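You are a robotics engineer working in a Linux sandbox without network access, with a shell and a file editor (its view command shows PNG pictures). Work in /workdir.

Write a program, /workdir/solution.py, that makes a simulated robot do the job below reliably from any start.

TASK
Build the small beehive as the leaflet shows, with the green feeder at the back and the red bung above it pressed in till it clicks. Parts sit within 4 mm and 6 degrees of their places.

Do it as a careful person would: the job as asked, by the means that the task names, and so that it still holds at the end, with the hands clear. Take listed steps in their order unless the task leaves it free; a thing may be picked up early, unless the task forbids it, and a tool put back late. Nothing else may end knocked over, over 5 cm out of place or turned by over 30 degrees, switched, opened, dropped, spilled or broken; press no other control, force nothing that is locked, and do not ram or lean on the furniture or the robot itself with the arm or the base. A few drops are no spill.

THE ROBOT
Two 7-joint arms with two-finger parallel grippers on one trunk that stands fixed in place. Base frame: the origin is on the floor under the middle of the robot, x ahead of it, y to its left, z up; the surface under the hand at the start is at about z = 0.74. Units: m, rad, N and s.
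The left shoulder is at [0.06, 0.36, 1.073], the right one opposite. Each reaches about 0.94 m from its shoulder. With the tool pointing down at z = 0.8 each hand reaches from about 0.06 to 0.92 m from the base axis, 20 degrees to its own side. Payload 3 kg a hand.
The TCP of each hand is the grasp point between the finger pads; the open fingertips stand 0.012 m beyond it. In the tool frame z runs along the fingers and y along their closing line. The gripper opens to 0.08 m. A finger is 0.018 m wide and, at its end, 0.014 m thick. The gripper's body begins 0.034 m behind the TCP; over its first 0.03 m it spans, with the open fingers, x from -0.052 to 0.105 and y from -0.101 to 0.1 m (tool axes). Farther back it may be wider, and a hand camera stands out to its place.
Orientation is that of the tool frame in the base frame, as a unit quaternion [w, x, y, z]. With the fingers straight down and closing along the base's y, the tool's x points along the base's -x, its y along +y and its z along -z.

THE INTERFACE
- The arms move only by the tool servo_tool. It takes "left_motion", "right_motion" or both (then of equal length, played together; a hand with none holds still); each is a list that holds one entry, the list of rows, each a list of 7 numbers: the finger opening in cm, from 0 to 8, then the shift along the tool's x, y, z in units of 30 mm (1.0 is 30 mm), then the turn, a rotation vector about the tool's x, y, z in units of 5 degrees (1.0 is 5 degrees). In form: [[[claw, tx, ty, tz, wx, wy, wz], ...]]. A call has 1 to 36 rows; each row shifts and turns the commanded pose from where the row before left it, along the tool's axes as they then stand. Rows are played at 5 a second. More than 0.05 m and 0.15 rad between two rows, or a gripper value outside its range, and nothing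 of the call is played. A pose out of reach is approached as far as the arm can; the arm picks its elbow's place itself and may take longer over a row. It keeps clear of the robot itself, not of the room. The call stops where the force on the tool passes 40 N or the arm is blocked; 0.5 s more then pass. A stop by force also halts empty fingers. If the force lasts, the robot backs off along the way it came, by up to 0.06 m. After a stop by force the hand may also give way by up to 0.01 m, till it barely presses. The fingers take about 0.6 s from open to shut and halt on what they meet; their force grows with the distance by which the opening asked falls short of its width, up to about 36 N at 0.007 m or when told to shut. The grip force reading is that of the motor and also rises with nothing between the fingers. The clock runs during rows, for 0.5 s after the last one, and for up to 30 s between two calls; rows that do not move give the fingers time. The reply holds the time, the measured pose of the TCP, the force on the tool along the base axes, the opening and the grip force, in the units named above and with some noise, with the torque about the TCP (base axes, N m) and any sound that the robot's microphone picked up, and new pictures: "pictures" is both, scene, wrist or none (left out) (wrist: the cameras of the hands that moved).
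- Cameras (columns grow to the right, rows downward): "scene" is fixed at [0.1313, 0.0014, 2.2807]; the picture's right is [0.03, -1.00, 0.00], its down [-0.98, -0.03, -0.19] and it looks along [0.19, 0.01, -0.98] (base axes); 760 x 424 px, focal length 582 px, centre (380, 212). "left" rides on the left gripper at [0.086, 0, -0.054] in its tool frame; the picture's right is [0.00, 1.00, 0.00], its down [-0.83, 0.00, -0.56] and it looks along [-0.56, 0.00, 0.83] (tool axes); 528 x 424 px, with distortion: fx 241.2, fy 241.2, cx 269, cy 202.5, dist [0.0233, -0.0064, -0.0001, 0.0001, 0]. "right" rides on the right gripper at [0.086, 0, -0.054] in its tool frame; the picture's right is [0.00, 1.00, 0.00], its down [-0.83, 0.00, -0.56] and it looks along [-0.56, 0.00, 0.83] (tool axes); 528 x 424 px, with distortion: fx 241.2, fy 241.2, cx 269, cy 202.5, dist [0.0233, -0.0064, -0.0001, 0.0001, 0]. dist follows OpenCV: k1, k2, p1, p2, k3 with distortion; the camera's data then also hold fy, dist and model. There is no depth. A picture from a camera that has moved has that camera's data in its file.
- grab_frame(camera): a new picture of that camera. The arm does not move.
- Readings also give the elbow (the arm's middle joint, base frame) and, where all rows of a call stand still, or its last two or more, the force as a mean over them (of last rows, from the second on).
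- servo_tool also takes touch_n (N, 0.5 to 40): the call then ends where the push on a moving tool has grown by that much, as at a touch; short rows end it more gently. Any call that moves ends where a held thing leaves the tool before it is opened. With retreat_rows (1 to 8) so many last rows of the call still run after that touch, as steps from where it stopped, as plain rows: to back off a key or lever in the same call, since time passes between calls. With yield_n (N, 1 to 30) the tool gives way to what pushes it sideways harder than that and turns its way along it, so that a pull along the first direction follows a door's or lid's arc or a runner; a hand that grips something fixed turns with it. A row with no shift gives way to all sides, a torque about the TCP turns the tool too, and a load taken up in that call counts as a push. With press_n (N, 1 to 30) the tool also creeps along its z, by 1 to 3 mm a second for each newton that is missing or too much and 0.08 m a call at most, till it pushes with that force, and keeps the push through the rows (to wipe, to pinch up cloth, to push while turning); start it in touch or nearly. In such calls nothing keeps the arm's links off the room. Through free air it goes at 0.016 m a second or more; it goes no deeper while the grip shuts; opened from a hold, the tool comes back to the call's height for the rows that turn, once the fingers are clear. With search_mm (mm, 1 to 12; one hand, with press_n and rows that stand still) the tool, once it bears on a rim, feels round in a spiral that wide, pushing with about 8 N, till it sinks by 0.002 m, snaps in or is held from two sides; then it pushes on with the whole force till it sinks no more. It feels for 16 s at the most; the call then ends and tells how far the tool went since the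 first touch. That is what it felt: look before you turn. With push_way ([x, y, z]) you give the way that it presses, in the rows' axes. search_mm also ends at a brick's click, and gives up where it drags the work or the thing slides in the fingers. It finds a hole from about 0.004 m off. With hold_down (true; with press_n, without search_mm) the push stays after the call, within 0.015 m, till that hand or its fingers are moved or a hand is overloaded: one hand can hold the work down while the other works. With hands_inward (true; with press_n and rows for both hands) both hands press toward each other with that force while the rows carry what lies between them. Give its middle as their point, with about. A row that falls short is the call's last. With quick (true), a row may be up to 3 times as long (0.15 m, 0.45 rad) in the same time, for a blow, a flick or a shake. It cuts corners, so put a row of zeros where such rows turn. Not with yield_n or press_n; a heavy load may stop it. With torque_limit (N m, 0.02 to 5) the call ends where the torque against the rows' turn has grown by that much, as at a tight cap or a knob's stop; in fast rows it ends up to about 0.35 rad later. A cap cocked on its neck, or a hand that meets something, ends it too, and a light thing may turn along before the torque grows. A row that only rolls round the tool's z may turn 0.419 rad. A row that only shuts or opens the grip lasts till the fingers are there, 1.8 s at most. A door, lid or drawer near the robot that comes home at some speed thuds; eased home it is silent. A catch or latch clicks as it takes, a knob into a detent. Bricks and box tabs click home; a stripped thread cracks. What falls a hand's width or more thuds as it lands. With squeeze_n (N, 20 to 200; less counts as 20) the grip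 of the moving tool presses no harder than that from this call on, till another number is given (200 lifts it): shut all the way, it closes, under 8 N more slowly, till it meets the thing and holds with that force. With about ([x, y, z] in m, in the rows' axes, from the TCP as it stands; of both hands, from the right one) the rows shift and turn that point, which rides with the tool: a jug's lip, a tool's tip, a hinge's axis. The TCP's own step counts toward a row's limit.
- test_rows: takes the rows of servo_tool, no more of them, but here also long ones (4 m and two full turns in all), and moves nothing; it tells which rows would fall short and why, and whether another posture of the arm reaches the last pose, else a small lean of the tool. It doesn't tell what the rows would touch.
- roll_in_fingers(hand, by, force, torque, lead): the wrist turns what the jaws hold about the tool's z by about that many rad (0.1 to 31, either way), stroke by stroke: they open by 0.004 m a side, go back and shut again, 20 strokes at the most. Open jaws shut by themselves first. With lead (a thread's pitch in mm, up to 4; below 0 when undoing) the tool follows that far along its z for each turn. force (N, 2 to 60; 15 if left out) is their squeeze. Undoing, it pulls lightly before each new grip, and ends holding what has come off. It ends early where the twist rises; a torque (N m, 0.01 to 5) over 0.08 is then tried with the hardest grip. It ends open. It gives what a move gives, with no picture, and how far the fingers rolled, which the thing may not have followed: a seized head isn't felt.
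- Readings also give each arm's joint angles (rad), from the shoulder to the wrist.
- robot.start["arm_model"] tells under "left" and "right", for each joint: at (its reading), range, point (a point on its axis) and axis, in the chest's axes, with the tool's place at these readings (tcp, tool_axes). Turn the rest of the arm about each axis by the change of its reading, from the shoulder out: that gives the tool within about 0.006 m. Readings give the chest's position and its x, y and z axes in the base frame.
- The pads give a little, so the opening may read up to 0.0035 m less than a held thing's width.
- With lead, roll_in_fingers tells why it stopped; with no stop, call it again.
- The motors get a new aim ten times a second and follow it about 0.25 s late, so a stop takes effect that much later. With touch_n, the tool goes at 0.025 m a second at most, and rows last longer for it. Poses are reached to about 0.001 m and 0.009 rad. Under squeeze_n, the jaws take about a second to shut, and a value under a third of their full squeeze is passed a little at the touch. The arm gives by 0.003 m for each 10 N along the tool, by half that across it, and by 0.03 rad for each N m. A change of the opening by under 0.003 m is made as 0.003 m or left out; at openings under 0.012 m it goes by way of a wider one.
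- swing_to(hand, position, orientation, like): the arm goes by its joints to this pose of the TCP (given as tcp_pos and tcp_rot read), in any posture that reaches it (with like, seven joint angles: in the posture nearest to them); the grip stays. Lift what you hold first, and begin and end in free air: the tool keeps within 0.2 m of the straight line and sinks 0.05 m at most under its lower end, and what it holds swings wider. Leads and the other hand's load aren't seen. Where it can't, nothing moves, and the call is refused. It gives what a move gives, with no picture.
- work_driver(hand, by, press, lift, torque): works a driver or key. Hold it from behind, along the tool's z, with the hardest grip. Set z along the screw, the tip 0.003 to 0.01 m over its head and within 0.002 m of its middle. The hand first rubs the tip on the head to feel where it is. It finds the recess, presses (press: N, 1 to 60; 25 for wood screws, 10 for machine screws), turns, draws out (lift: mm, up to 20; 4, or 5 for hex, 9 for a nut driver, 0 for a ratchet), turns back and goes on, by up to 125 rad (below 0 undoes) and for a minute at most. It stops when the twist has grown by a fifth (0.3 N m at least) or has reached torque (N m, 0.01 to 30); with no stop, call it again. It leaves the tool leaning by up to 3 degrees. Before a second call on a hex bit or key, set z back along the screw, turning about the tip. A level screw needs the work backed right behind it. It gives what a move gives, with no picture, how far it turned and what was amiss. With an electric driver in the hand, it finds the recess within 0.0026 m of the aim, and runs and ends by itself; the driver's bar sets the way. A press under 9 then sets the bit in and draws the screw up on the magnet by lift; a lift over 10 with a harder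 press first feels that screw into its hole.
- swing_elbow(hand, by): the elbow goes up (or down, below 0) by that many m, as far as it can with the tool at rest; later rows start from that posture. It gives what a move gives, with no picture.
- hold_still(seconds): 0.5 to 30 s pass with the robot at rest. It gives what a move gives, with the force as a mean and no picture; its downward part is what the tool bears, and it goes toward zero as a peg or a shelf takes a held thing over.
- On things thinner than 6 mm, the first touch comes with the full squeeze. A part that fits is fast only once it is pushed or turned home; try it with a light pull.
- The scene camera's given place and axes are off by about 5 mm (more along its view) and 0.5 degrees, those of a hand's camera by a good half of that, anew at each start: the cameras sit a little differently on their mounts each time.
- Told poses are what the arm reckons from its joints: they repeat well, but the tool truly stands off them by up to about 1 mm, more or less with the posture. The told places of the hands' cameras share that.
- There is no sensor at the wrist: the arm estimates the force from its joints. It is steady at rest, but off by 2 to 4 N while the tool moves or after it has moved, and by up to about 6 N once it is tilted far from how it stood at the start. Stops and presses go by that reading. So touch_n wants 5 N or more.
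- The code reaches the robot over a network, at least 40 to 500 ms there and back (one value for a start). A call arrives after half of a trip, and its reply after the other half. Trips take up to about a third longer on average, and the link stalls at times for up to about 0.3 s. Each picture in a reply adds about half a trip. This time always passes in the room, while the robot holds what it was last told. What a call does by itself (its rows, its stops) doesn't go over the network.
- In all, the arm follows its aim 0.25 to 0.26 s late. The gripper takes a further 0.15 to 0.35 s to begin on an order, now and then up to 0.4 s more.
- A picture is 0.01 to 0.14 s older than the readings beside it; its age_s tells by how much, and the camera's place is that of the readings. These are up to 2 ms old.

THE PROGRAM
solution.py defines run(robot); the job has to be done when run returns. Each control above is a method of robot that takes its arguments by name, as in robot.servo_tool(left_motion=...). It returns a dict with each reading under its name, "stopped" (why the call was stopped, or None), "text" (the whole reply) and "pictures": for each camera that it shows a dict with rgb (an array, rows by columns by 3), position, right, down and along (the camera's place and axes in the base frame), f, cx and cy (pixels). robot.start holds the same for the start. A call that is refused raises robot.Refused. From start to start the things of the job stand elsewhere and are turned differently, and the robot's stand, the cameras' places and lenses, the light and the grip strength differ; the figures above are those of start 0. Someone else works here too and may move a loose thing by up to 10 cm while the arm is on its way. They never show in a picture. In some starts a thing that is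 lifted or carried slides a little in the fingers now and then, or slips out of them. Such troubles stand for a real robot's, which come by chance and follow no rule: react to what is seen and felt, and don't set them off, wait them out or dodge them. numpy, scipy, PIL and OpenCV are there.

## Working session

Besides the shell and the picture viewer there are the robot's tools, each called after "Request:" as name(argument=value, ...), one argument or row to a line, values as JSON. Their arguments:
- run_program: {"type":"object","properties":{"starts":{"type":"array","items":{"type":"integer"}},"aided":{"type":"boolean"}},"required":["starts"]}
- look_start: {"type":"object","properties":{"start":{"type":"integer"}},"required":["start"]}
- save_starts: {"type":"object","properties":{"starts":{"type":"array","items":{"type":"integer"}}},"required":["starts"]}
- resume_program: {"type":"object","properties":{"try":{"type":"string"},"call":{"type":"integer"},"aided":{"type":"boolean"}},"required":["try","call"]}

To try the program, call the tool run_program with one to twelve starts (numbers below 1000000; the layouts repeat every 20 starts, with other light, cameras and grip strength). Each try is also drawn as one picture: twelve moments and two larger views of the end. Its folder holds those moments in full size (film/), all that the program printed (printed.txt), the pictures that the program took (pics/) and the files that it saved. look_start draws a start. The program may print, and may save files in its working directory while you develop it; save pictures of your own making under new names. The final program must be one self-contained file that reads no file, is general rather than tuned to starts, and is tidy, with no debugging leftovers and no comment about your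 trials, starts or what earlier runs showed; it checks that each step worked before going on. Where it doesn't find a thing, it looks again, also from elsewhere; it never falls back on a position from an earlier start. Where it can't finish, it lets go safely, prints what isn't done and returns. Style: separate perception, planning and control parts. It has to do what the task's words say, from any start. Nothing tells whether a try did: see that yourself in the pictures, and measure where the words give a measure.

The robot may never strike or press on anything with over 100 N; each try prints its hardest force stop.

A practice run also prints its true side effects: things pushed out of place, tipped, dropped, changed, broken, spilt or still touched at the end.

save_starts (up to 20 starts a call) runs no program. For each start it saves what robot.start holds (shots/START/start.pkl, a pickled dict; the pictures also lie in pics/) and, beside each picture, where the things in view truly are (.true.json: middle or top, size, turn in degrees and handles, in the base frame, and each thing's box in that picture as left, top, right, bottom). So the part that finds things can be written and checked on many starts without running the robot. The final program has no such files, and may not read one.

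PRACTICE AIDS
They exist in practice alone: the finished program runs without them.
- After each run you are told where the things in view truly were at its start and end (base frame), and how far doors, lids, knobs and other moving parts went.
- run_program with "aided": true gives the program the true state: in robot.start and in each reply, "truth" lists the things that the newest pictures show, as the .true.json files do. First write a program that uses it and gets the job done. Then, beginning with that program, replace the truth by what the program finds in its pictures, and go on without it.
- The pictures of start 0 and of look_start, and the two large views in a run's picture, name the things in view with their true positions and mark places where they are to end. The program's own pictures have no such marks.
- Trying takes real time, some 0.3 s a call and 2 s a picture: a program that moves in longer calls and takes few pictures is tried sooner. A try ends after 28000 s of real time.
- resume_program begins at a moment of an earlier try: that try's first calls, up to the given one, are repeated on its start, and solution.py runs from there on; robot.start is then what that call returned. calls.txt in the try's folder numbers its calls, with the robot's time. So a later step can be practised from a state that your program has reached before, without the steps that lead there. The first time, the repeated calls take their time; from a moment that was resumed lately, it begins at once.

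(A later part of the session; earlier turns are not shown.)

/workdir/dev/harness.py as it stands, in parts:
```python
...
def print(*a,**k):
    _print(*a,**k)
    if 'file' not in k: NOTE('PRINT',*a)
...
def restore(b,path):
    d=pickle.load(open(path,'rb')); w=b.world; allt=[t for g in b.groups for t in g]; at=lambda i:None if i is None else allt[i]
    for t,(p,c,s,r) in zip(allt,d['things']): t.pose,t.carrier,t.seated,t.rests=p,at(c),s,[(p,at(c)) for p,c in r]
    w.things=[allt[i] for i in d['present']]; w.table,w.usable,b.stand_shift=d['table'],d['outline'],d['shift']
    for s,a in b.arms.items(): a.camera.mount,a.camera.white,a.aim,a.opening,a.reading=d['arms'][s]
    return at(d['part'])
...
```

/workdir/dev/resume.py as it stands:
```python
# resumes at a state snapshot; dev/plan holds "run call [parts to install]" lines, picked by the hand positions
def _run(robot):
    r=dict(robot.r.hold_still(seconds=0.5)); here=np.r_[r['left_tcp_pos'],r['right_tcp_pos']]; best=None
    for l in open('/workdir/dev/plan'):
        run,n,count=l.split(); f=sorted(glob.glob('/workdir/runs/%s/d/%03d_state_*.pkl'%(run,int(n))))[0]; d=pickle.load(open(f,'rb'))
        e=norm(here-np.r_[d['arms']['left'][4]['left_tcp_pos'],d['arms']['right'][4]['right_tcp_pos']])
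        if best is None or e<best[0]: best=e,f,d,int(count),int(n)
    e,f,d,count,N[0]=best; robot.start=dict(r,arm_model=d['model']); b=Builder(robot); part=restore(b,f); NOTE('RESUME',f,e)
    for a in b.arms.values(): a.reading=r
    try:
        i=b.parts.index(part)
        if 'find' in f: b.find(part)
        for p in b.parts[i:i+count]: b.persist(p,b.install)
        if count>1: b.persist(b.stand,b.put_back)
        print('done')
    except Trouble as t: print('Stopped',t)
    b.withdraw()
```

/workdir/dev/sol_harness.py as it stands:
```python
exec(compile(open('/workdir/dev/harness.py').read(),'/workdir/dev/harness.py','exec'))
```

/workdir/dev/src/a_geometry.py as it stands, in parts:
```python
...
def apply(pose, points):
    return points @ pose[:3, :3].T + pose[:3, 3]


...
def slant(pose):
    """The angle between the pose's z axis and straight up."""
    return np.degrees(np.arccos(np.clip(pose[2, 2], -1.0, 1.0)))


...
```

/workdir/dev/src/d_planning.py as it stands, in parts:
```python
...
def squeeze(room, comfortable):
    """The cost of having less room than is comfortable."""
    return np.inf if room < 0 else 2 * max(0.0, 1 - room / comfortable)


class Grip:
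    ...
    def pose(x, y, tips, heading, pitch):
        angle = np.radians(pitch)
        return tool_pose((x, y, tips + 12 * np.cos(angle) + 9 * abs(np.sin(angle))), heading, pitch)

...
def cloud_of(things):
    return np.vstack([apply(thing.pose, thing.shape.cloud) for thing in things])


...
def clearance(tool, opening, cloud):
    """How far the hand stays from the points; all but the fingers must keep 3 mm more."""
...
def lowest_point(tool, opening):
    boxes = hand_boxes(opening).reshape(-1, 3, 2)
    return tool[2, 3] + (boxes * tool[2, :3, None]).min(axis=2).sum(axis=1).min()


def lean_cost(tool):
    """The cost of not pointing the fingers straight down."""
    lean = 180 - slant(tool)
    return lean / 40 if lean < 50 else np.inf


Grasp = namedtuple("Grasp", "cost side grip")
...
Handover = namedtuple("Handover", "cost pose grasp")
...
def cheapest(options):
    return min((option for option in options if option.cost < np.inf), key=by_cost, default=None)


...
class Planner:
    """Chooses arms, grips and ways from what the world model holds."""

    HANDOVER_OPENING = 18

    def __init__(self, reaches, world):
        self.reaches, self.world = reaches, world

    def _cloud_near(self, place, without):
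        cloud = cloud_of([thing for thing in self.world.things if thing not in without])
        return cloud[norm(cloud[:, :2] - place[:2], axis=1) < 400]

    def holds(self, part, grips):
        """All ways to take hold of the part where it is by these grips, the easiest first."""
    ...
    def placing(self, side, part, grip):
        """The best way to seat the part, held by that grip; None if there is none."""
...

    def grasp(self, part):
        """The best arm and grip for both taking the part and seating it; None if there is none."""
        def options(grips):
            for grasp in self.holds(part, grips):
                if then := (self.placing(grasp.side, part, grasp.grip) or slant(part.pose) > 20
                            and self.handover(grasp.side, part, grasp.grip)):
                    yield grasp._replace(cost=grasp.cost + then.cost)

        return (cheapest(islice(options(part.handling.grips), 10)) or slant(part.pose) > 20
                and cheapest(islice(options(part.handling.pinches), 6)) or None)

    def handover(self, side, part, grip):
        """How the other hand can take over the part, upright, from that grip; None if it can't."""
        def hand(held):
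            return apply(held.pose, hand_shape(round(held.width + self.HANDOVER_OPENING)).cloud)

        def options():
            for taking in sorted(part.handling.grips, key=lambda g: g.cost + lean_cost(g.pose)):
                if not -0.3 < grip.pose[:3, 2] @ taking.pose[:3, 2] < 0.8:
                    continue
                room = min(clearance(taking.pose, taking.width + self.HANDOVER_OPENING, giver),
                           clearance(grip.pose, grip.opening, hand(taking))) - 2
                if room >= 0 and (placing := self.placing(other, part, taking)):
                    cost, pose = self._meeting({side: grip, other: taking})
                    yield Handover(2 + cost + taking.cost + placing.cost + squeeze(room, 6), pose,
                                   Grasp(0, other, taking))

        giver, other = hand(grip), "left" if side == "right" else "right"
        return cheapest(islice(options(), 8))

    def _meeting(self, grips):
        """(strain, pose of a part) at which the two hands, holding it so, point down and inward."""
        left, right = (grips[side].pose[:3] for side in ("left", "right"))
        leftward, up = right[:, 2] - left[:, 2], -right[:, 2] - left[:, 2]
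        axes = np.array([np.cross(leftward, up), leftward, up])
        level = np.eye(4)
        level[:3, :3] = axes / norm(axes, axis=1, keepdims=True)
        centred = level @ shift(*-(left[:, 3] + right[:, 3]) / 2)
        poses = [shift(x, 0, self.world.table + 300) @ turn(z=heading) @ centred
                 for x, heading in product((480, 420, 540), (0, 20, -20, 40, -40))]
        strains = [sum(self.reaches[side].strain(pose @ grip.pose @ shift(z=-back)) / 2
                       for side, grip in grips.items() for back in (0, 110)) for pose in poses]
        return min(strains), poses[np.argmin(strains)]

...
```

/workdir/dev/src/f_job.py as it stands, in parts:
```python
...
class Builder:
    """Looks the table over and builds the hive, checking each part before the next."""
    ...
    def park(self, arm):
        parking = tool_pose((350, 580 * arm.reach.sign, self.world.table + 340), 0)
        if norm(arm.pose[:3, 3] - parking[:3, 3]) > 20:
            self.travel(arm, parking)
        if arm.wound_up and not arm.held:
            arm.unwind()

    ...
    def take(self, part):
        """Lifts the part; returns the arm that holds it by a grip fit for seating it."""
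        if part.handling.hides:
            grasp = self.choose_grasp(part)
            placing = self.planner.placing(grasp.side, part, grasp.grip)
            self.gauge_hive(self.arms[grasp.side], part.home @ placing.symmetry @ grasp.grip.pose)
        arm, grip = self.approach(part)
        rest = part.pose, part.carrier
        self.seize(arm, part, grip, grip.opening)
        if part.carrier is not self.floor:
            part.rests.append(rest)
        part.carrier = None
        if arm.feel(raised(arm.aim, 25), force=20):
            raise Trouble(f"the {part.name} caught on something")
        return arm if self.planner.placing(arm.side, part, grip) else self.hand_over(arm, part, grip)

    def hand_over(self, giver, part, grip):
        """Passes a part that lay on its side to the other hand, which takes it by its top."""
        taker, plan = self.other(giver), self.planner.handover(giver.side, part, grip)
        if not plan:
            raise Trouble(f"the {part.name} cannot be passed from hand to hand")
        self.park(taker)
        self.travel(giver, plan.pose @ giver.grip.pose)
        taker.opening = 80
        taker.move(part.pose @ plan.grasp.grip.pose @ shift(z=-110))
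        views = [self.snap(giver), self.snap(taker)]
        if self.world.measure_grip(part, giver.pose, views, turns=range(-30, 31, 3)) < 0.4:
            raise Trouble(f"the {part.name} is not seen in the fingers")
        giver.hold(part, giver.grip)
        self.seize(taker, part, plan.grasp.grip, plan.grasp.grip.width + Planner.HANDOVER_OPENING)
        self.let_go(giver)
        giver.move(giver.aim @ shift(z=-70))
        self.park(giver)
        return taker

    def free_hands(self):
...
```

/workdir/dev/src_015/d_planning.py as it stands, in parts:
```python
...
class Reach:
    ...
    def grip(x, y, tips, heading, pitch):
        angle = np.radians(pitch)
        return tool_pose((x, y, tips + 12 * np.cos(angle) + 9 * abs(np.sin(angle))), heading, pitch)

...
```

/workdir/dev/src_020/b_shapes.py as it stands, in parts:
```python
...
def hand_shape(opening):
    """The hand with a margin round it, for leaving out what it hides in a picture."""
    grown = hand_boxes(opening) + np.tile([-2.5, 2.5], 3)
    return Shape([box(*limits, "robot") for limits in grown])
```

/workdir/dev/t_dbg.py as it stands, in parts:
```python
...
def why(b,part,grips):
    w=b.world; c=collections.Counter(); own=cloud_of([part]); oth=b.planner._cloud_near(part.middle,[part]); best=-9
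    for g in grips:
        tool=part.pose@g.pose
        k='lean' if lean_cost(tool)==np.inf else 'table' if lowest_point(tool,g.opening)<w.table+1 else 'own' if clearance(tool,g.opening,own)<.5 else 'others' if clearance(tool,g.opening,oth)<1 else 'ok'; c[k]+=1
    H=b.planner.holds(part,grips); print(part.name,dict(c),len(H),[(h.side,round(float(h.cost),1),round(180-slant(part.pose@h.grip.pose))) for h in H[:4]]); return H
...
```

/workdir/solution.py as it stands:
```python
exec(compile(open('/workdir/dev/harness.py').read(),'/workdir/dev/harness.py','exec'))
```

```bash
cd /workdir/dev/src; sed -n 350,700p c_perception.py; cat ../../runs/025_start13/log.txt
```

```text
        self.used += step
        for mover, frame in self.frames.items():
            mover.pose = frame @ motion(step) @ inv(frame) @ mover.pose


def together(group, leeway, frame=None):
    return Freedom(group, [group[0].pose if frame is None else frame] * len(group), leeway)


def each_alike(views, mm, degrees):
    return Freedom(views, [view.pose for view in views], [mm] * 3 + [degrees] * 3)


def edge_equations(line, edges, freedoms):
    """How far the outline lies off the edges found, and how that changes with the freedoms."""
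    view, seen = line.view, ~np.isnan(edges[:, 0])
    points = apply(line.thing.pose, line.points[seen])
    across = line.across[seen] / line.zoom[seen, None]
    pixels, depth = view.project(points)
    gradient = np.c_[across, -np.sum(across * pixels, axis=1)] @ view.lens / depth[:, None]
    gradient = gradient @ view.pose[:3, :3].T
    slopes = np.zeros((len(points), len(freedoms), 6))
    for index, freedom in enumerate(freedoms):
        for mover, sign in ((line.thing, 1), (view, -1)):
            if mover in freedom.frames:
                frame = freedom.frames[mover]
                local = gradient @ frame[:3, :3]
                slopes[:, index] += sign * np.c_[
                    local, np.radians(np.cross(apply(inv(frame), points), local))]
    return np.sum(across * (pixels - edges[seen]), axis=1), slopes.reshape(-1, 6 * len(freedoms))


def outlines(things, views, scene):
    lines = (outline(view, thing, scene) for view, thing in product(views, things))
    return [line for line in lines if len(line.points)]


def align(lines, freedoms, reach):
    """Uses the freedoms to lay the outlines on the edges within reach of them."""
    stiffness = np.concatenate([freedom.leeway for freedom in freedoms]) ** -2
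    for _ in range(2):
        edges = [find_edges(line, reach) for line in lines]
        for tolerance in (reach / 2, reach / 3, reach / 5):
            matrix = np.diag(stiffness)
            pull = stiffness * np.concatenate([freedom.used for freedom in freedoms])
            for line, found in zip(lines, edges):
                miss, slopes = edge_equations(line, found, freedoms)
                weighted = slopes.T / (1 + (miss / tolerance) ** 2) / (1 + (reach / 8) ** 2)
                matrix += weighted @ slopes
                pull += weighted @ miss
            for freedom, step in zip(freedoms, np.linalg.solve(matrix, -pull).reshape(-1, 6)):
                freedom.move(step)


def fit(scene, views, freedoms, reaches=(8, 4, 2.5)):
    """Aligns all things of the scene that have a freedom, from coarse to fine."""
    things = [thing for thing in scene if any(thing in freedom.frames for freedom in freedoms)]
    for reach in reaches:
        align(outlines(things, views, scene), freedoms, reach)


def support(lines):
    """The share of the outlines that the pictures show where they should be.

    Short edges count for more than their length, so that a slide along the long ones shows.
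    """
    shown, expected = 0.0, 1.5
    for line in lines:
        pixels, _ = line.view.project(apply(line.thing.pose, line.points))
        miss = norm(find_edges(line, 3) - pixels, axis=1)
        weights = np.bincount(line.axis)[line.axis] ** -0.5
        shown += weights[miss < line.zoom].sum()
        expected += weights.sum()
    return shown / expected


def best_guess(group, guesses, movers, refine, head_start=0.02):
    """Refines the group from each guess (a motion) and leaves the movers as the best one did.

    `refine` returns the support that it reached. The first guess is the expected one: another
    must beat it by the head start.
    """
    start = best = [mover.pose for mover in movers]
    best_support, to_beat = 0.0, -1.0
    for number, guess in enumerate(guesses):
        for mover, pose in zip(movers, start):
            mover.pose = guess @ pose if mover in group else pose
        shown = refine()
        if shown > to_beat:
            best_support, best = shown, [mover.pose for mover in movers]
            to_beat = shown + (0.01 if number else head_start)
        if to_beat > 0.97:
            break
    for mover, pose in zip(movers, best):
        mover.pose = pose
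    return best_support


def about(frame, step):
    """The step, given in the frame's axes, as a motion in the base frame."""
    return frame @ step @ inv(frame)


class World:
    """What is believed about the table and the things on it, and how pictures correct that."""

    AREA = (200.0, -620.0, 1020.0, 760.0)
    CELL = 5.0
    FOUND = 0.5

    def __init__(self):
        self.table = 740.0
        self.usable = None
        self.things = []

    def group(self, thing):
        """Everything that slides with the thing, the one that stands on the table first."""
        root = thing.carrier or thing
        return [root] + [other for other in self.things if other.carrier is root]

    def discover(self, groups, views):
        """Finds the groups anywhere on the table and, with them, how the cameras are mounted.

        Returns the things that the pictures do not bear out.
        """
        for group in groups:
            _, move = search(group, views, self.AREA, count=1)[0]
            for thing in group:
                thing.pose = move @ thing.pose
        self.things = [thing for group in groups for thing in group]
        self.calibrate(views)
        self.trace_table(views)
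        return [group[0] for group in groups
                if not self.locate(group[0], views, None, either_way=True)
                and not self.locate(group[0], views, 2000, either_way=True)]

    def calibrate(self, views):
        """Fits the cameras' mounts to the things far off and to the hands' own pads close by."""
        mounts = {view.camera: each_alike([v for v in views if v.camera is view.camera], 3, 0.3)
                  for view in views}
        height = together(self.things, (0.01, 0.01, 1.5, 0.01, 0.01, 0.01), shift(550, 0, 740))
        freedoms = [height, *mounts.values(),
                    *(together([view, view.hands[0]], [0.6] * 3 + [0.05] * 3) for view in views),
                    *(self.sliding(thing) for thing in self.things if not thing.carrier)]
        fit(self.things, views, freedoms, reaches=(8, 4))
        for reach in (5, 3, 2.5):
            align(outlines(self.things, views, self.things) + [pad_outline(view) for view in views],
                  freedoms, reach)
        self.table += height.used[2]
        for camera, freedom in mounts.items():
            camera.mount = camera.mount @ motion(freedom.used)

    def trace_table(self, views):
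        """Maps where things can stand: the bare table, the known things and the gaps between."""
        def within(distance, cells):
            return distance_transform_edt(~cells) * self.CELL < distance

        size = tuple(self._cells(np.array([self.AREA[2:]]))[0])
        likeness = layer(views, [view.likeness("table") for view in views],
                         (*self.AREA[:2], self.table), self.CELL, size)
        patches, _ = label(binary_opening(likeness > 0.35, np.ones((7, 7))))
        taken = np.zeros(likeness.shape, np.uint8)
        for thing in self.things:
            corners = self._cells(apply(thing.pose, thing.shape.corners))
            cv2.fillConvexPoly(taken, cv2.convexHull(corners), 1)
        bare = (patches > 0) & np.isin(patches, patches[within(35, taken > 0)])
        self.usable = ~within(70, ~within(70, bare | (taken > 0)))

    def _cells(self, points):
        inside = np.clip(points[:, :2], self.AREA[:2], self.AREA[2:])
        return ((inside - self.AREA[:2]) / self.CELL).astype(np.int32)

    def on_table(self, points):
        """The share of the points that lie over usable table."""
        columns, rows = self._cells(points).T
        return np.pad(self.usable, (0, 1))[rows, columns].mean()

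    def shove(self, root, pose):
        """Notes that a thing, with all that sits in it, has come to this pose."""
        move = pose @ inv(root.pose)
        for thing in self.group(root):
            thing.pose = move @ thing.pose

    @contextmanager
    def supposing(self, root, pose):
        """For the while, the thing is taken to have come to this pose."""
        before = root.pose
        self.shove(root, pose)
        try:
            yield
        finally:
            self.shove(root, before)

    def sliding(self, thing):
        """The freedom of the thing's group to slide and turn on the table."""
        group = self.group(thing)
        spin = 10 if group[0].shape.period or slant(group[0].pose) > 10 else 0.01
        return together(group, (20, 20, 0.4, 0.15, 0.15, spin), shift(*group[0].middle))

    def play(self, thing):
        """The freedoms of the thing's group on the table and of its members in their seats."""
        return [self.sliding(thing),
                *(together([rider], (0.5, 0.5, 0.2, 0.2, 0.2, 0.3), shift(*rider.middle))
                  for rider in self.group(thing)[1:])]

    def levelled(self, pose):
        """The pose standing flat on the table."""
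        return shift(*pose[:2, 3], self.table) @ turn(z=bearing(pose[:2, 0]))

    def _area(self, thing, radius):
        return np.clip(np.add.outer([-radius, radius], thing.middle[:2]),
                       self.AREA[:2], self.AREA[2:]).ravel()

    def locate(self, thing, views, radius, either_way=False):
        """Corrects the place of the thing's group, searching that far round; True if it is seen."""
        group = self.group(thing)
        root, before = group[0], [t.pose for t in group]
        guesses = [np.eye(4)]
        if radius:
            found = search(group, views, self._area(root, radius))
            guesses += [move for score, move in found if score > 0.05]
        if root.shape.period == 360 and slant(root.pose) < 10:
            half_turn = about(shift(*root.middle), turn(z=180))
            guesses += [move @ half_turn for move in guesses[0 if either_way else 1:]]
        guesses = self._distinct(root, guesses)
        shown = self._best_fit(group, guesses, views, lambda: self.play(thing))
        if shown < self.FOUND:
            for member, pose in zip(group, before):
                member.pose = pose
        return shown >= self.FOUND

    def support(self, things, views):
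        return support(outlines(things, views, self.things))

    def _best_fit(self, group, guesses, views, freedoms, head_start=0.02):
        def refine():
            fit(self.things, views, freedoms())
            return self.support(group, views)

        return best_guess(group, guesses, self.things, refine, head_start)

    @staticmethod
    def _distinct(root, guesses):
        """The guesses turned, where the shape allows it, as little as possible; no two alike."""
        kept = []
        for guess in guesses:
            same = [guess @ about(root.pose, symmetry) for symmetry in root.shape.symmetries()]
            guess = max(same, key=lambda move: np.trace(move[:3, :3]))
            steps = [offset(other @ root.pose, guess @ root.pose) for other in kept]
            if all(norm(step[:3]) > 6 or (root.shape.period and norm(step[3:]) > 5) for step in steps):
                kept.append(guess)
        return kept

    def measure_hive(self, floor, views):
        """Fits the hive afresh to close views, each but the first of which may be a little off.

        Returns its support; if that is poor, the hive is left as it was.
        """
        group = self.group(floor)
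        before = [thing.pose for thing in group]
        self.shove(floor, self.levelled(floor.pose))
        for part in group[1:]:
            part.pose = part.home if part.seated else part.pose
        fit(self.things, views, [*self.play(floor), *(each_alike([v], 1.2, 0.2) for v in views[1:])],
            reaches=(5, 2.5, 2.5))
        shown = self.support(group, views)
        if shown < self.FOUND:
            for thing, pose in zip(group, before):
                thing.pose = pose
        return shown

    def has_moved(self, thing, view):
        """Whether a view from afar shows the thing's group well off its believed place."""
        group = self.group(thing)
        before = [member.pose for member in group]
        shown = self._best_fit(group, [np.eye(4)], [view], lambda: self.play(thing))
        moved = shown < 0.25 or norm(offset(before[0], group[0].pose)) > 6
        for member, pose in zip(group, before):
            member.pose = pose
        return moved

    def measure_grip(self, part, tool, views, slips=(), turns=()):
        """Fits the held part, which may have slid down in the fingers; returns its support.

        It may also lie further along between them by one of the slips, or have one of the turns.
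        """
        def refine():
            freedom = together([part], leeway, tool)
            for reach in (4, 2.5):
                align(lines, [freedom], reach)
            return support(lines)

        lengthwise = turn(z=bearing(tool[:2, 1]) - 90)[:3, 0]
        guesses = [*(shift(z=-slide) for slide in (0, 3, 5, 7, 9)),
                   *(shift(*slip * lengthwise) for slip in slips),
                   *(about(tool, turn(y=angle)) for angle in turns)]
        leeway = (0.6, 0.3, 0.5, 0.3, 1.0 if turns else 0.3, 0.3 if part.shape.period else 0.01)
        lines = outlines([part], views, self.things)
        return best_guess([part], guesses, [part], refine, head_start=0.1)

    def confirms_grip(self, part, tool, views):
        """Whether the views show the part in the fingers, and not further along between them."""
        believed = part.pose
        slips = np.r_[-96:-19:4, 20:97:4] if part.shape.period and not part.carrier else ()
        shown = self.measure_grip(part, tool, views, slips=slips)
        moved, part.pose = norm((part.pose - believed)[:2, 3]), believed
        return shown >= 0.4 and moved < 10

    def measure_landed(self, part, views, seats, others=()):
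        """Fits a part that should lie in or hang above one of the seats, or else at other poses.

        Returns its support.
        """
        hang_ups = [(0, 0, 0), (6, 0, 0), (13, 0, 0), (20, 0, 0), (5, 0, 5), (5, 0, -5), (4, 3, 0),
                    (4, -3, 0), (10, 0, 9), (10, 0, -9)]
        poses = [seat @ about(shift(*part.shape.middle), motion((0, 0, z, x, y, 0)))
                 for seat, (z, x, y) in product(seats, hang_ups)]
        return self._best_fit([part], [pose @ inv(part.pose) for pose in [*poses, *others]], views,
                              lambda: [together([part], [2] * 6, shift(*part.middle))], 0.1)

    def locate_fallen(self, part, views, radius, seats):
        """Finds a part that may be in one of the seats or lie any way round; True if it is seen."""
        before, area = part.pose, self._area(part, radius)
        upright = Thing(part.name, part.shape, shift(z=self.table))
        half_turn = about(shift(*part.shape.middle), turn(z=180))
        others = [move @ upright.pose @ way for _, move in search([upright], views, area)
                  for way in (np.eye(4), half_turn)[:1 + (part.shape.period == 360)]]
        clues = Unexplained(part.shape, views, [thing for thing in self.things if thing is not part])
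        for spot in clues.spots(area, self.table):
            poses = clues.poses(spot, self.table)
            others += poses[:5] + [poses[0] @ about(shift(*part.shape.middle), turn(*rotation))
                                   for rotation in ((90, 0, 0), (-90, 0, 0), *180 * np.eye(3))]
        shown = self.measure_landed(part, views, seats, others)
        if shown < self.FOUND:
            part.pose = before
        elif norm(offset(part.pose, self.levelled(part.pose))) < 4:
            part.pose = self.levelled(part.pose)
        return shown >= self.FOUND
130    0 RESUME /workdir/runs/020_start13/d/130_state_find.pkl 0.0
136  303 locate floor True 0.72 [643.6 205.  767.9] -90.0 0.5s
136  303 locate frame stand True 0.7 [473.9 425.4 789.4] 164.6 0.6s
136  303 landed feeder 0.78 [-156.6 -133.4  -54.4  -77.8  -51.5   52.2] 3.1s
136  303 fallen feeder True [611.4 400.2 747.5] 89 5.2s
136  303 plan feeder None 0.5s
136  303 room_for feeder None 0.0s
136  303 way_out feeder ('feeder', 'left', 0, array([  0. , -24.5,  43.3]), 30, array([95.3, 55. ,  0. ]), array([-0., -0.,  0.])) 3.1s
149  354 locate floor True 0.73 [643.7 204.9 767.8] -90.0 0.5s
149  354 locate frame stand True 0.7 [473.9 425.4 789.1] 164.7 0.6s
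149  354 landed feeder 0.96 [213.2  43.  -54.   79.8  47.8  48.5] 2.7s
149  354 fallen feeder True [705.4 455.  747. ] 90 4.5s
149  354 plan feeder None 0.6s
149  354 room_for feeder None 0.0s
149  354 way_out feeder ('feeder', 'left', 0, array([ 0. , 21.6, 43.2]), 0, array([56.6, 56.6, -0. ]), array([ 0.,  0., -0.])) 2.3s
162  402 locate frame stand True 0.69 [473.8 425.6 789.4] 164.8 0.6s
162  402 landed feeder 0.91 [268.8 -14.2 -54.   79.3  47.7  48.4] 2.0s
162  402 fallen feeder True [762.6 510.6 746.9] 89 3.9s
162  402 plan feeder None 0.3s
162  402 room_for feeder None 0.0s
162  402 way_out feeder ('feeder', 'left', 0, array([-0. , 21.7, 43.3]), 0, array([43.3, 25. , -0. ]), array([ 0., -0.,  0.])) 2.0s
175  448 landed feeder 0.95 [292.6 -57.9 -53.4  79.2  47.7  48.4] 2.0s
175  448 fallen feeder True [806.3 534.3 747.4] 89 3.6s
175  448 plan feeder None 0.3s
175  448 room_for feeder None 0.0s
175  448 way_out feeder None 1.8s
175  448 PRINT Trouble: there is no room to take the feeder.
181  471 landed feeder 0.95 [292.6 -58.2 -53.2  79.4  47.7  48.4] 0.1s
181  471 fallen feeder True [806.6 534.4 747.4] 89 2.0s
181  471 plan feeder None 0.3s
181  471 room_for feeder None 0.0s
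181  471 way_out feeder None 2.0s
181  471 PRINT Trouble: there is no room to take the feeder.
187  493 landed feeder 0.94 [292.7 -58.2 -53.6  79.4  47.8  48.4] 0.1s
187  493 fallen feeder True [806.6 534.5 747. ] 89 2.2s
187  493 plan feeder None 0.3s
187  493 room_for feeder None 0.0s
187  493 way_out feeder None 1.9s
187  493 PRINT Trouble: there is no room to take the feeder.
193  515 landed feeder 0.94 [292.7 -58.1 -53.5  79.3  47.8  48.3] 0.1s
193  515 fallen feeder True [806.5 534.5 747.2] 89 2.1s
193  515 plan feeder None 0.3s
193  515 room_for feeder None 0.0s
193  515 way_out feeder None 1.9s
193  515 PRINT Trouble: there is no room to take the feeder.
199  537 landed feeder 0.94 [292.8 -58.2 -53.7  79.3  47.9  48.2] 0.1s
199  537 fallen feeder True [806.6 534.6 746.9] 89 2.1s
199  537 plan feeder None 0.2s
199  537 room_for feeder None 0.0s
199  537 way_out feeder None 1.9s
199  537 PRINT Trouble: there is no room to take the feeder.
205  559 landed feeder 0.95 [292.9 -58.2 -53.9  79.2  47.8  48.3] 0.1s
205  559 fallen feeder True [806.6 534.6 746.8] 89 2.1s
205  559 plan feeder None 0.2s
205  559 room_for feeder None 0.0s
205  559 way_out feeder None 1.9s
205  559 PRINT Trouble: there is no room to take the feeder.
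211  582 landed feeder 0.96 [292.7 -58.2 -53.6  79.4  47.7  48.5] 0.1s
211  582 fallen feeder True [806.6 534.5 747.1] 89 2.2s
211  582 plan feeder None 0.4s
211  582 room_for feeder None 0.0s
211  582 way_out feeder None 2.0s
211  582 PRINT Trouble: there is no room to take the feeder.
217  605 landed feeder 0.95 [292.7 -58.1 -53.7  79.4  47.9  48.2] 0.1s
217  605 fallen feeder True [806.6 534.5 746.9] 89 2.0s
217  605 plan feeder None 0.2s
217  605 room_for feeder None 0.0s
217  605 way_out feeder None 2.0s
217  605 PRINT Trouble: there is no room to take the feeder.
217  605 PRINT Stopped gave up on the feeder
218  613 END real 280
```

```bash
cd /workdir/dev; ls ../runs/025_start13/d | grep state; cat > t_dbg2.py <<'E'
exec(open('/workdir/dev/t_dbg.py').read().split("if __name__")[0])
b=Builder(Rb); part=restore(b,sorted(glob.glob('/workdir/runs/025_start13/d/*_state_find.pkl'))[1])
print(part.pose, b.world.table)
H=why(b,part,part.handling.pinches)
for h in H[:6]: print(h.side,h.grip.pose[:3,3],b.planner.placing(h.side,part,h.grip),b.planner.handover(h.side,part,h.grip))
for g in part.handling.pinches:
    tool=part.pose@g.pose
    if 180-slant(tool)<5: print(g.width,g.pose[:3,3].round(1),round(lowest_point(tool,g.opening)-b.world.table,1),round(clearance(tool,g.opening,cloud_of([part])),1))
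E
python t_dbg2.py
```

```text
130_state_find.pkl
136_state_install.pkl
142_state_find.pkl
155_state_find.pkl
168_state_find.pkl
175_state_find.pkl
181_state_find.pkl
181_state_install.pkl
187_state_find.pkl
187_state_install.pkl
193_state_find.pkl
193_state_install.pkl
199_state_find.pkl
199_state_install.pkl
205_state_find.pkl
205_state_install.pkl
211_state_find.pkl
211_state_install.pkl
217_state_install.pkl
[[  0.92   0.01   0.39 594.55]
 [ -0.39   0.01   0.92 360.62]
 [  0.    -1.     0.01 747.05]
 [  0.     0.     0.     1.  ]] 739.95
feeder {'lean': 1616, 'table': 96, 'others': 6, 'own': 4, 'ok': 6} 3 [('left', 0.9, 1), ('left', 1.1, 1), ('left', 1.5, 15)]
left [63.5 -6.5 81. ] None None
left [63.5 -8.5 81. ] None None
left [65.7  -8.21 81.  ] None None
9.5 [-63.5   0.   81. ] -4.4 2.0
9.5 [-63.5  -4.   81. ] -0.4 2.0
9.5 [-63.5  -6.5  81. ] 2.1 2.0
9.5 [-63.5  -8.5  81. ] 4.1 2.0
9.5 [-63.5   0.   81. ] -4.4 2.0
9.5 [-63.5  -4.   81. ] -0.4 2.0
9.5 [-63.5  -6.5  81. ] 2.1 2.0
9.5 [-63.5  -8.5  81. ] 4.1 2.0
9.5 [63.5  0.  81. ] -4.2 2.0
9.5 [63.5 -4.  81. ] -0.2 2.0
9.5 [63.5 -6.5 81. ] 2.3 2.0
9.5 [63.5 -8.5 81. ] 4.3 2.0
9.5 [63.5  0.  81. ] -4.2 2.0
9.5 [63.5 -4.  81. ] -0.2 2.0
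9.5 [63.5 -6.5 81. ] 2.3 2.0
9.5 [63.5 -8.5 81. ] 4.3 2.0
```

```bash
cd /workdir/dev; cat > t_dbg2.py <<'E'
exec(open('/workdir/dev/t_dbg.py').read().split("if __name__")[0])
b=Builder(Rb); part=restore(b,sorted(glob.glob('/workdir/runs/025_start13/d/*_state_find.pkl'))[1])
H=why(b,part,part.handling.pinches); P=b.planner
grip=H[0].grip
def hand(held): return apply(held.pose, hand_shape(round(held.width + P.HANDOVER_OPENING)).cloud)
giver=hand(grip)
for taking in sorted(part.handling.grips, key=lambda g: g.cost + lean_cost(g.pose)):
    room=(clearance(taking.pose, taking.width + P.HANDOVER_OPENING, giver),clearance(grip.pose, grip.opening, hand(taking)))
    if min(room)>-1: 
        pl=P.placing('right',part,taking); pl2=P.placing('left',part,taking)
        print(taking.pose[:3,3].round(),taking.pose[:3,2].round(2),taking.pose[0,0].round(),np.round(room,1),pl and (round(pl.cost,1),pl.short),pl2 and (round(pl2.cost,1),pl2.short), P._meeting({'left':grip,'right':taking})[0])
print(part.home)
E
python t_dbg2.py
```

```text
feeder {'lean': 1616, 'table': 96, 'others': 6, 'own': 4, 'ok': 6} 3 [('left', 0.9, 1), ('left', 1.1, 1), ('left', 1.5, 15)]
[ 0.  0. 87.] [ 0.21  0.   -0.98] -1.0 [-0. -0.] None (np.float64(2.4), 16) 0.6754959907505168
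[ 0.  0. 87.] [ 0.21 -0.   -0.98] 1.0 [-0. -0.] None (np.float64(2.3), 16) 0.2515267749168967
[ 0.  0. 88.] [ 0.41  0.   -0.91] -1.0 [0.7 0.4] None (np.float64(2.6), 16) 1.4055173715532547
[ 0.  0. 88.] [ 0.41 -0.   -0.91] 1.0 [0.7 0.4] None (np.float64(2.5), 16) 0.24881424233804045
[-25.   0.  85.] [ 0.  0. -1.] -1.0 [8. 8.] None (np.float64(1.9), 17) 0.4392422126653181
[-25.   0.  85.] [-0.  0. -1.] 1.0 [7.9 8. ] None (np.float64(1.8), 17) 0.2886821161867233
[-25.   0.  87.] [ 0.21  0.   -0.98] -1.0 [11.  8.] None (np.float64(2.4), 16) 0.6613427034633373
[-25.   0.  87.] [ 0.21 -0.   -0.98] 1.0 [11.  8.] None (np.float64(2.3), 16) 0.2802759951570253
[-25.   0.  88.] [ 0.41  0.   -0.91] -1.0 [11.  8.] None (np.float64(2.7), 16) 1.3902364352801564
[-25.   0.  88.] [ 0.41 -0.   -0.91] 1.0 [11.  8.] None (np.float64(2.6), 16) 0.2682281635067108
[ 0.  0. 93.] [ 0.  0. -1.] -1.0 [-0. -0.] None (np.float64(1.8), 9) 0.44123644797191075
[ 0.  0. 93.] [-0.  0. -1.] 1.0 [-0. -0.] None (np.float64(1.8), 9) 0.24063816499784116
[-40.   0.  93.] [ 0.  0. -1.] -1.0 [11.  10.9] None (np.float64(1.9), 9) 0.4403330801972422
[-40.   0.  93.] [-0.  0. -1.] 1.0 [11.  10.9] None (np.float64(1.8), 9) 0.29954952647658245
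[ 0.  0. 95.] [ 0.21  0.   -0.98] -1.0 [-0. -0.] None (np.float64(2.4), 8) 0.6926144726118342
[ 0.  0. 95.] [ 0.21 -0.   -0.98] 1.0 [-0. -0.] None (np.float64(2.3), 8) 0.23814741483255472
[-40.   0.  95.] [ 0.21  0.   -0.98] -1.0 [11. 11.] None (np.float64(2.4), 8) 0.6703090503587765
[-40.   0.  95.] [-0.21  0.   -0.98] -1.0 [2.6 3.2] None (np.float64(2.3), 8) 0.4156039382867879
[-40.   0.  95.] [ 0.21 -0.   -0.98] 1.0 [11. 11.] None (np.float64(2.3), 8) 0.2840757866962925
[ 0.  0. 96.] [ 0.41  0.   -0.91] -1.0 [2.3 2.6] None (np.float64(2.6), 8) 1.438102888579584
[ 0.  0. 96.] [ 0.41 -0.   -0.91] 1.0 [2.3 2.6] None (np.float64(2.5), 8) 0.23382539962941026
[-40.   0.  96.] [ 0.41  0.   -0.91] -1.0 [11. 11.] None (np.float64(2.7), 8) 1.4148231461288256
[-40.   0.  96.] [ 0.41 -0.   -0.91] 1.0 [11. 11.] None (np.float64(2.6), 8) 0.26482762895128303
[[  0.     1.     0.   728.11]
 [ -1.     0.     0.   204.26]
 [  0.    -0.     1.   801.77]
 [  0.     0.     0.     1.  ]]
```

```bash
cd /workdir/dev; python - <<'E'
import re
p='src/d_planning.py'; s=open(p).read()
old=s[s.index('    def grasp(self, part):'):s.index('    def _meeting(self, grips):')]
new='''    def grasp(self, part):
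        """The best arm and grip for both taking the part and seating it; None if there is none."""
        def best_of(grips, count):
            return cheapest(islice((
                grasp._replace(cost=grasp.cost + then.cost) for grasp in self.holds(part, grips)
                if (then := self._onward(grasp.side, part, grasp.grip, handovers))), count))

        handovers = self.HANDOVERS if slant(part.pose) > 20 else 0
        upright = best_of(part.handling.grips, 10)
        return upright if upright or not handovers else best_of(part.handling.pinches, 6)

    def _onward(self, side, part, grip, handovers):
        """How to seat a held part, or else to pass it on, at most that often; None if no way."""
        placing = self.placing(side, part, grip)
        return placing if placing or not handovers else self.handover(side, part, grip, handovers)

    def handover(self, side, part, grip, handovers):
        """How the other hand can take over the part, upright, from that grip; None if it can't."""
        def hand(held):
            return apply(held.pose, hand_shape(round(held.width + self.HANDOVER_OPENING)).cloud)

        def options():
            for taking in sorted(part.handling.grips, key=lambda g: g.cost + lean_cost(g.pose)):
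                if not -0.3 < grip.pose[:3, 2] @ taking.pose[:3, 2] < 0.8:
                    continue
                room = min(clearance(taking.pose, taking.width + self.HANDOVER_OPENING, giver),
                           clearance(grip.pose, grip.opening, hand(taking))) - 2
                if room >= 0 and (then := self._onward(other, part, taking, handovers - 1)):
                    cost, pose = self._meeting({side: grip, other: taking})
                    yield Handover(2 + cost + taking.cost + then.cost + squeeze(room, 6), pose,
                                   Grasp(0, other, taking))

        giver, other = hand(grip), "left" if side == "right" else "right"
        return cheapest(islice(options(), 8))

'''
s=s.replace(old,new).replace("    HANDOVER_OPENING = 18\n","    HANDOVERS, HANDOVER_OPENING = 2, 18\n")
open(p,'w').write(s)
p='src/f_job.py'; s=open(p).read()
s=s.replace('''        return arm if self.planner.placing(arm.side, part, grip) else self.hand_over(arm, part, grip)

    def hand_over(self, giver, part, grip):
        """Passes a part that lay on its side to the other hand, which takes it by its top."""
        taker, plan = self.other(giver), self.planner.handover(giver.side, part, grip)
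''','''        for handovers in range(Planner.HANDOVERS, 0, -1):
            if not self.planner.placing(arm.side, part, grip):
                arm, grip = self.hand_over(arm, part, grip, handovers)
        return arm

    def hand_over(self, giver, part, grip, handovers):
        """Passes a part that had fallen over to the other hand; returns that and its grip."""
        taker, plan = self.other(giver), self.planner.handover(giver.side, part, grip, handovers)
''').replace('''        self.park(giver)
        return taker
''','''        self.park(giver)
        return taker, plan.grasp.grip
''')
open(p,'w').write(s)
E
grep -n "handover(" *.py | head; python t_out.py 020_start13:130 025_start13:142 025_start13:155 020_start5:110 020_start15:205 020_start6:426 020_start18:321 020_start16:332 020_start14:404 020_start1:96
```

```text
t_dbg.py:14:    b,part=st((1,96)); H=why(b,part,part.handling.pinches); print(part.pose[:3,:3]);print([(b.planner.placing(h.side,part,h.grip),b.planner.handover(h.side,part,h.grip)) for h in H[:4]])
020_start13:130 feeder slant 91 z 748 ['GRASP left 15.3'] 0s
025_start13:142 feeder slant 89 z 747 ['GRASP left 15.0'] 1s
025_start13:155 feeder slant 89 z 747 ['GRASP left 13.7'] 2s
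020_start5:110 feeder slant 0 z 782 ['feeder w0 lean14 [106. 106.]', 'GRASP left 1.9'] 3s
020_start15:205 comb frame slant 88 z 746 ['comb frame w0 lean0 [55. 95.]', 'GRASP left 5.8'] 3s
020_start6:426 comb frame slant 85 z 748 ['frame stand w13 lean0 [ -0. 110.]', 'comb frame w0 lean0 [130.  75.]', 'GRASP left 5.6'] 7s
020_start18:321 comb frame slant 0 z 782 ['comb frame w0 lean30 [ 75. 130.]', 'GRASP left 1.9'] 5s
020_start16:332 comb frame slant 87 z 762 ['frame stand w13 lean0 [  0. 150.]', 'GRASP left 6.4'] 4s
020_start14:404 bung slant 0 z 749 ['bung w0 lean30 [-145.  -39.]', 'GRASP right 3.4'] 14s
020_start1:96 body slant 90 z 811 ['body w0 lean0 [40. 69.]', 'NONE'] 3s
```

```bash
cd /workdir/dev; cat > t_dbg2.py <<'E'
exec(open('/workdir/dev/t_dbg.py').read().split("if __name__")[0])
b=Builder(Rb); part=restore(b,sorted(glob.glob('/workdir/runs/020_start13/d/130_state_find.pkl'))[0]); P=b.planner
g=P.grasp(part); side,grip=g.side,g.grip
for n in (2,1):
    h=P.handover(side,part,grip,n); print(h.cost,h.grasp.side,h.grasp.grip.pose[:3,3].round(),h.grasp.grip.pose[:3,2].round(2),h.grasp.grip.pose[:3,0].round(2),P._meeting({side:grip,h.grasp.side:h.grasp.grip})[0],h.pose.round(2))
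    side,grip=h.grasp.side,h.grasp.grip
print(P.placing(side,part,grip))
E
python t_dbg2.py; cat > plan <<'E'
020_start13 130 1
020_start5 110 1
020_start15 205 1
020_start6 426 9
020_start18 321 1
020_start16 332 9
020_start14 404 1
E
cp sol_harness.py ../solution.py; ls resume.py
```

```text
14.154939082700292 right [-40.   0.  96.] [ 0.41  0.   -0.91] [-0.91  0.   -0.41] 1.4221590949359075 [[ -0.91   0.    -0.41 466.65]
 [  0.29  -0.71  -0.65  50.66]
 [ -0.29  -0.71   0.65 983.28]
 [  0.     0.     0.     1.  ]]
7.732779987764385 left [40.  0. 96.] [-0.41  0.   -0.91] [ 0.91 -0.   -0.41] 0.05821197930500827 [[ -0.    -1.    -0.   420.  ]
 [  1.    -0.     0.     0.  ]
 [  0.    -0.     1.   944.33]
 [  0.     0.     0.     1.  ]]
Placing(cost=np.float64(2.674568008459376), symmetry=array([[-1., -0.,  0.,  0.],
       [ 0., -1.,  0.,  0.],
       [ 0.,  0.,  1.,  0.],
       [ 0.,  0.,  0.,  1.]]), short=8)
resume.py
```

Request:
resume_program(
  try="runs/020_start13",
  call=130,
  aided=true,
)

```text
start 13: the program ran to its end; ended at 443 s after 66 calls; force stops 0; side effects: none; picture: runs/026_start13/film.png
truly, at the start (base frame, m): hive floor middle [0.644, 0.206, 0.767], turned -90.0 degrees; entrance block middle [0.447, 0.565, 0.748], turned -5.0 degrees; hive body middle [0.723, 0.468, 0.796], turned -150.0 degrees; comb frame middle [0.493, 0.492, 0.793], turned -15.0 degrees; comb frame middle [0.484, 0.459, 0.793], turned -15.0 degrees; comb frame middle [0.465, 0.394, 0.793], turned -15.0 degrees; comb frame middle [0.456, 0.361, 0.793], turned -15.0 degrees; frame feeder middle [0.475, 0.426, 0.793], turned -15.0 degrees; crown board middle [0.465, 0.008, 0.751], turned 8.0 degrees; queen cage middle [0.66, -0.207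, 0.767], turned 39.0 degrees; hive roof middle [0.667, -0.02, 0.782], turned 3.0 degrees; feed bung middle [0.437, -0.173, 0.75], turned -104.0 degrees; frame stand middle [0.475, 0.426, 0.789], turned -15.0 degrees; cage block middle [0.52, -0.175, 0.755], turned -90.0 degrees; leaflet middle [0.925, -0.141, 0.873], turned -92.0 degrees
truly, at the end (base frame, m): hive floor middle [0.644, 0.206, 0.767], turned -90.0 degrees; entrance block middle [0.568, 0.206, 0.776], turned -90.0 degrees; hive body middle [0.661, 0.205, 0.84], turned -90.0 degrees; comb frame middle [0.492, 0.492, 0.793], turned -15.0 degrees; comb frame middle [0.483, 0.459, 0.793], turned -15.0 degrees; comb frame middle [0.465, 0.393, 0.793], turned -15.0 degrees; comb frame middle [0.456, 0.361, 0.793], turned -15.0 degrees; frame feeder middle [0.729, 0.206, 0.844], turned -90.0 degrees; crown board middle [0.465, 0.008, 0.751], turned 8.0 degrees; queen cage middle [0.66, -0.207, 0.767], turned 39.0 degrees; hive roof middle [0.667, -0.02, 0.782], turned 3.0 degrees; feed bung middle [0.437, -0.173, 0.75], turned -104.0 degrees; frame stand middle [0.474, 0.426, 0.789], turned -15.0 degrees
done
```

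Request:
resume_program(
  try="runs/020_start5",
  call=110,
  aided=true,
)

```text
start 5: the program ran to its end; ended at 406 s after 46 calls; force stops 0; side effects: none; picture: runs/027_start5/film.png
truly, at the start (base frame, m): hive floor middle [0.6, 0.148, 0.767], turned -82.0 degrees; entrance block middle [0.55, 0.617, 0.748], turned 102.0 degrees; hive body middle [0.775, 0.364, 0.796], turned 106.0 degrees; comb frame middle [0.478, 0.423, 0.793], turned -6.0 degrees; comb frame middle [0.475, 0.389, 0.793], turned -6.0 degrees; comb frame middle [0.468, 0.321, 0.793], turned -6.0 degrees; comb frame middle [0.464, 0.287, 0.793], turned -6.0 degrees; frame feeder middle [0.471, 0.355, 0.793], turned -6.0 degrees; crown board middle [0.507, -0.066, 0.751], turned 5.0 degrees; queen cage middle [0.563, -0.306, 0.767], turned 146.0 degrees; hive roof middle [0.695, -0.099, 0.782], turned 2.0 degrees; feed bung middle [0.397, -0.216, 0.75], turned -94.0 degrees; frame stand middle [0.471, 0.355, 0.789], turned -6.0 degrees; cage block middle [0.52, -0.225, 0.755], turned -90.0 degrees
truly, at the end (base frame, m): hive floor middle [0.6, 0.148, 0.767], turned -82.0 degrees; entrance block middle [0.523, 0.138, 0.776], turned 98.0 degrees; hive body middle [0.617, 0.15, 0.84], turned 98.0 degrees; comb frame middle [0.478, 0.423, 0.793], turned -6.0 degrees; comb frame middle [0.474, 0.389, 0.793], turned -6.0 degrees; comb frame middle [0.467, 0.321, 0.793], turned -6.0 degrees; comb frame middle [0.464, 0.287, 0.793], turned -6.0 degrees; frame feeder middle [0.684, 0.16, 0.844], turned -82.0 degrees; crown board middle [0.507, -0.066, 0.751], turned 5.0 degrees; queen cage middle [0.563, -0.306, 0.767], turned 146.0 degrees; hive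 roof middle [0.695, -0.099, 0.782], turned 2.0 degrees; feed bung middle [0.397, -0.216, 0.75], turned -94.0 degrees; frame stand middle [0.471, 0.355, 0.789], turned -6.0 degrees
done
```

Request:
resume_program(
  try="runs/020_start6",
  call=426,
  aided=true,
)

```text
start 6: the program ran to its end; ended at 1464 s after 225 calls; force stops 0; side effects: none; picture: runs/028_start6/film.png
truly, at the start (base frame, m): hive floor middle [0.539, 0.033, 0.767], turned -92.0 degrees; entrance block middle [0.659, 0.435, 0.748], turned 154.0 degrees; hive body middle [0.804, 0.201, 0.796], turned 24.0 degrees; comb frame middle [0.511, 0.378, 0.793], turned -2.0 degrees; comb frame middle [0.51, 0.344, 0.793], turned -2.0 degrees; comb frame middle [0.508, 0.276, 0.793], turned -2.0 degrees; comb frame middle [0.507, 0.242, 0.793], turned -2.0 degrees; frame feeder middle [0.509, 0.31, 0.793], turned -2.0 degrees; crown board middle [0.477, -0.185, 0.751], turned -3.0 degrees; queen cage middle [0.375, -0.313, 0.767], turned -65.0 degrees; hive roof middle [0.695, -0.243, 0.782], turned -176.0 degrees; feed bung middle [0.449, -0.361, 0.75], turned 67.0 degrees; frame stand middle [0.509, 0.31, 0.789], turned -2.0 degrees; cage block middle [0.52, -0.325, 0.755], turned -90.0 degrees; leaflet middle [0.957, -0.231, 0.873], turned -89.0 degrees
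truly, at the end (base frame, m): hive floor middle [0.533, 0.035, 0.767], turned -94.0 degrees; hive body middle [0.55, 0.034, 0.84], turned -93.0 degrees; hive roof middle [0.549, 0.033, 0.924], turned 86.0 degrees; frame stand middle [0.507, 0.309, 0.789], turned -2.0 degrees; cage block middle [0.52, -0.325, 0.755], turned -90.0 degrees
done
```

Request:
resume_program(
  try="runs/020_start14",
  call=404,
  aided=true,
)

```text
start 14: the program ran to its end; ended at 2988 s after 544 calls; force stops 4, the hardest at 40 N; side effects: none; picture: runs/029_start14/film.png
truly, at the start (base frame, m): hive floor middle [0.541, 0.19, 0.767], turned -95.0 degrees; entrance block middle [0.737, 0.608, 0.748], turned 16.0 degrees; hive body middle [0.637, 0.41, 0.796], turned 5.0 degrees; comb frame middle [0.454, 0.463, 0.793], turned 0.0 degrees; comb frame middle [0.454, 0.429, 0.793], turned 0.0 degrees; comb frame middle [0.455, 0.361, 0.793], turned 0.0 degrees; comb frame middle [0.455, 0.327, 0.793], turned 0.0 degrees; frame feeder middle [0.455, 0.395, 0.793], turned 0.0 degrees; crown board middle [0.472, -0.015, 0.751], turned 0.0 degrees; queen cage middle [0.554, -0.188, 0.767], turned -8.0 degrees; hive roof middle [0.716, -0.117, 0.782], turned -2.0 degrees; feed bung middle [0.456, -0.198, 0.75], turned 166.0 degrees; frame stand middle [0.455, 0.395, 0.789], turned 0.0 degrees; cage block middle [0.55, -0.226, 0.755], turned -75.0 degrees; leaflet middle [0.949, -0.05, 0.873], turned -87.0 degrees
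truly, at the end (base frame, m): hive floor middle [0.541, 0.19, 0.767], turned -95.0 degrees; entrance block middle [0.465, 0.196, 0.776], turned -95.0 degrees; hive body middle [0.559, 0.188, 0.84], turned 85.0 degrees; comb frame middle [0.525, 0.191, 0.844], turned -95.0 degrees; crown board middle [0.56, 0.187, 0.901], turned -95.0 degrees; queen cage middle [0.554, -0.188, 0.767], turned -8.0 degrees; hive roof middle [0.754, -0.185, 0.782], turned -2.0 degrees; feed bung middle [0.625, 0.151, 0.899], turned 179.0 degrees; frame stand middle [0.454, 0.394, 0.789], turned 0.0 degrees
Trouble: there is no room to take the bung.
Trouble: there is no room to take the bung.
Trouble: there is no room to take the bung.
Trouble: there is no room to take the bung.
Trouble: there is no room to take the bung.
Trouble: could not take the bung: it is not seen in the fingers as it should be.
Trouble: the bung did not click.
done
```

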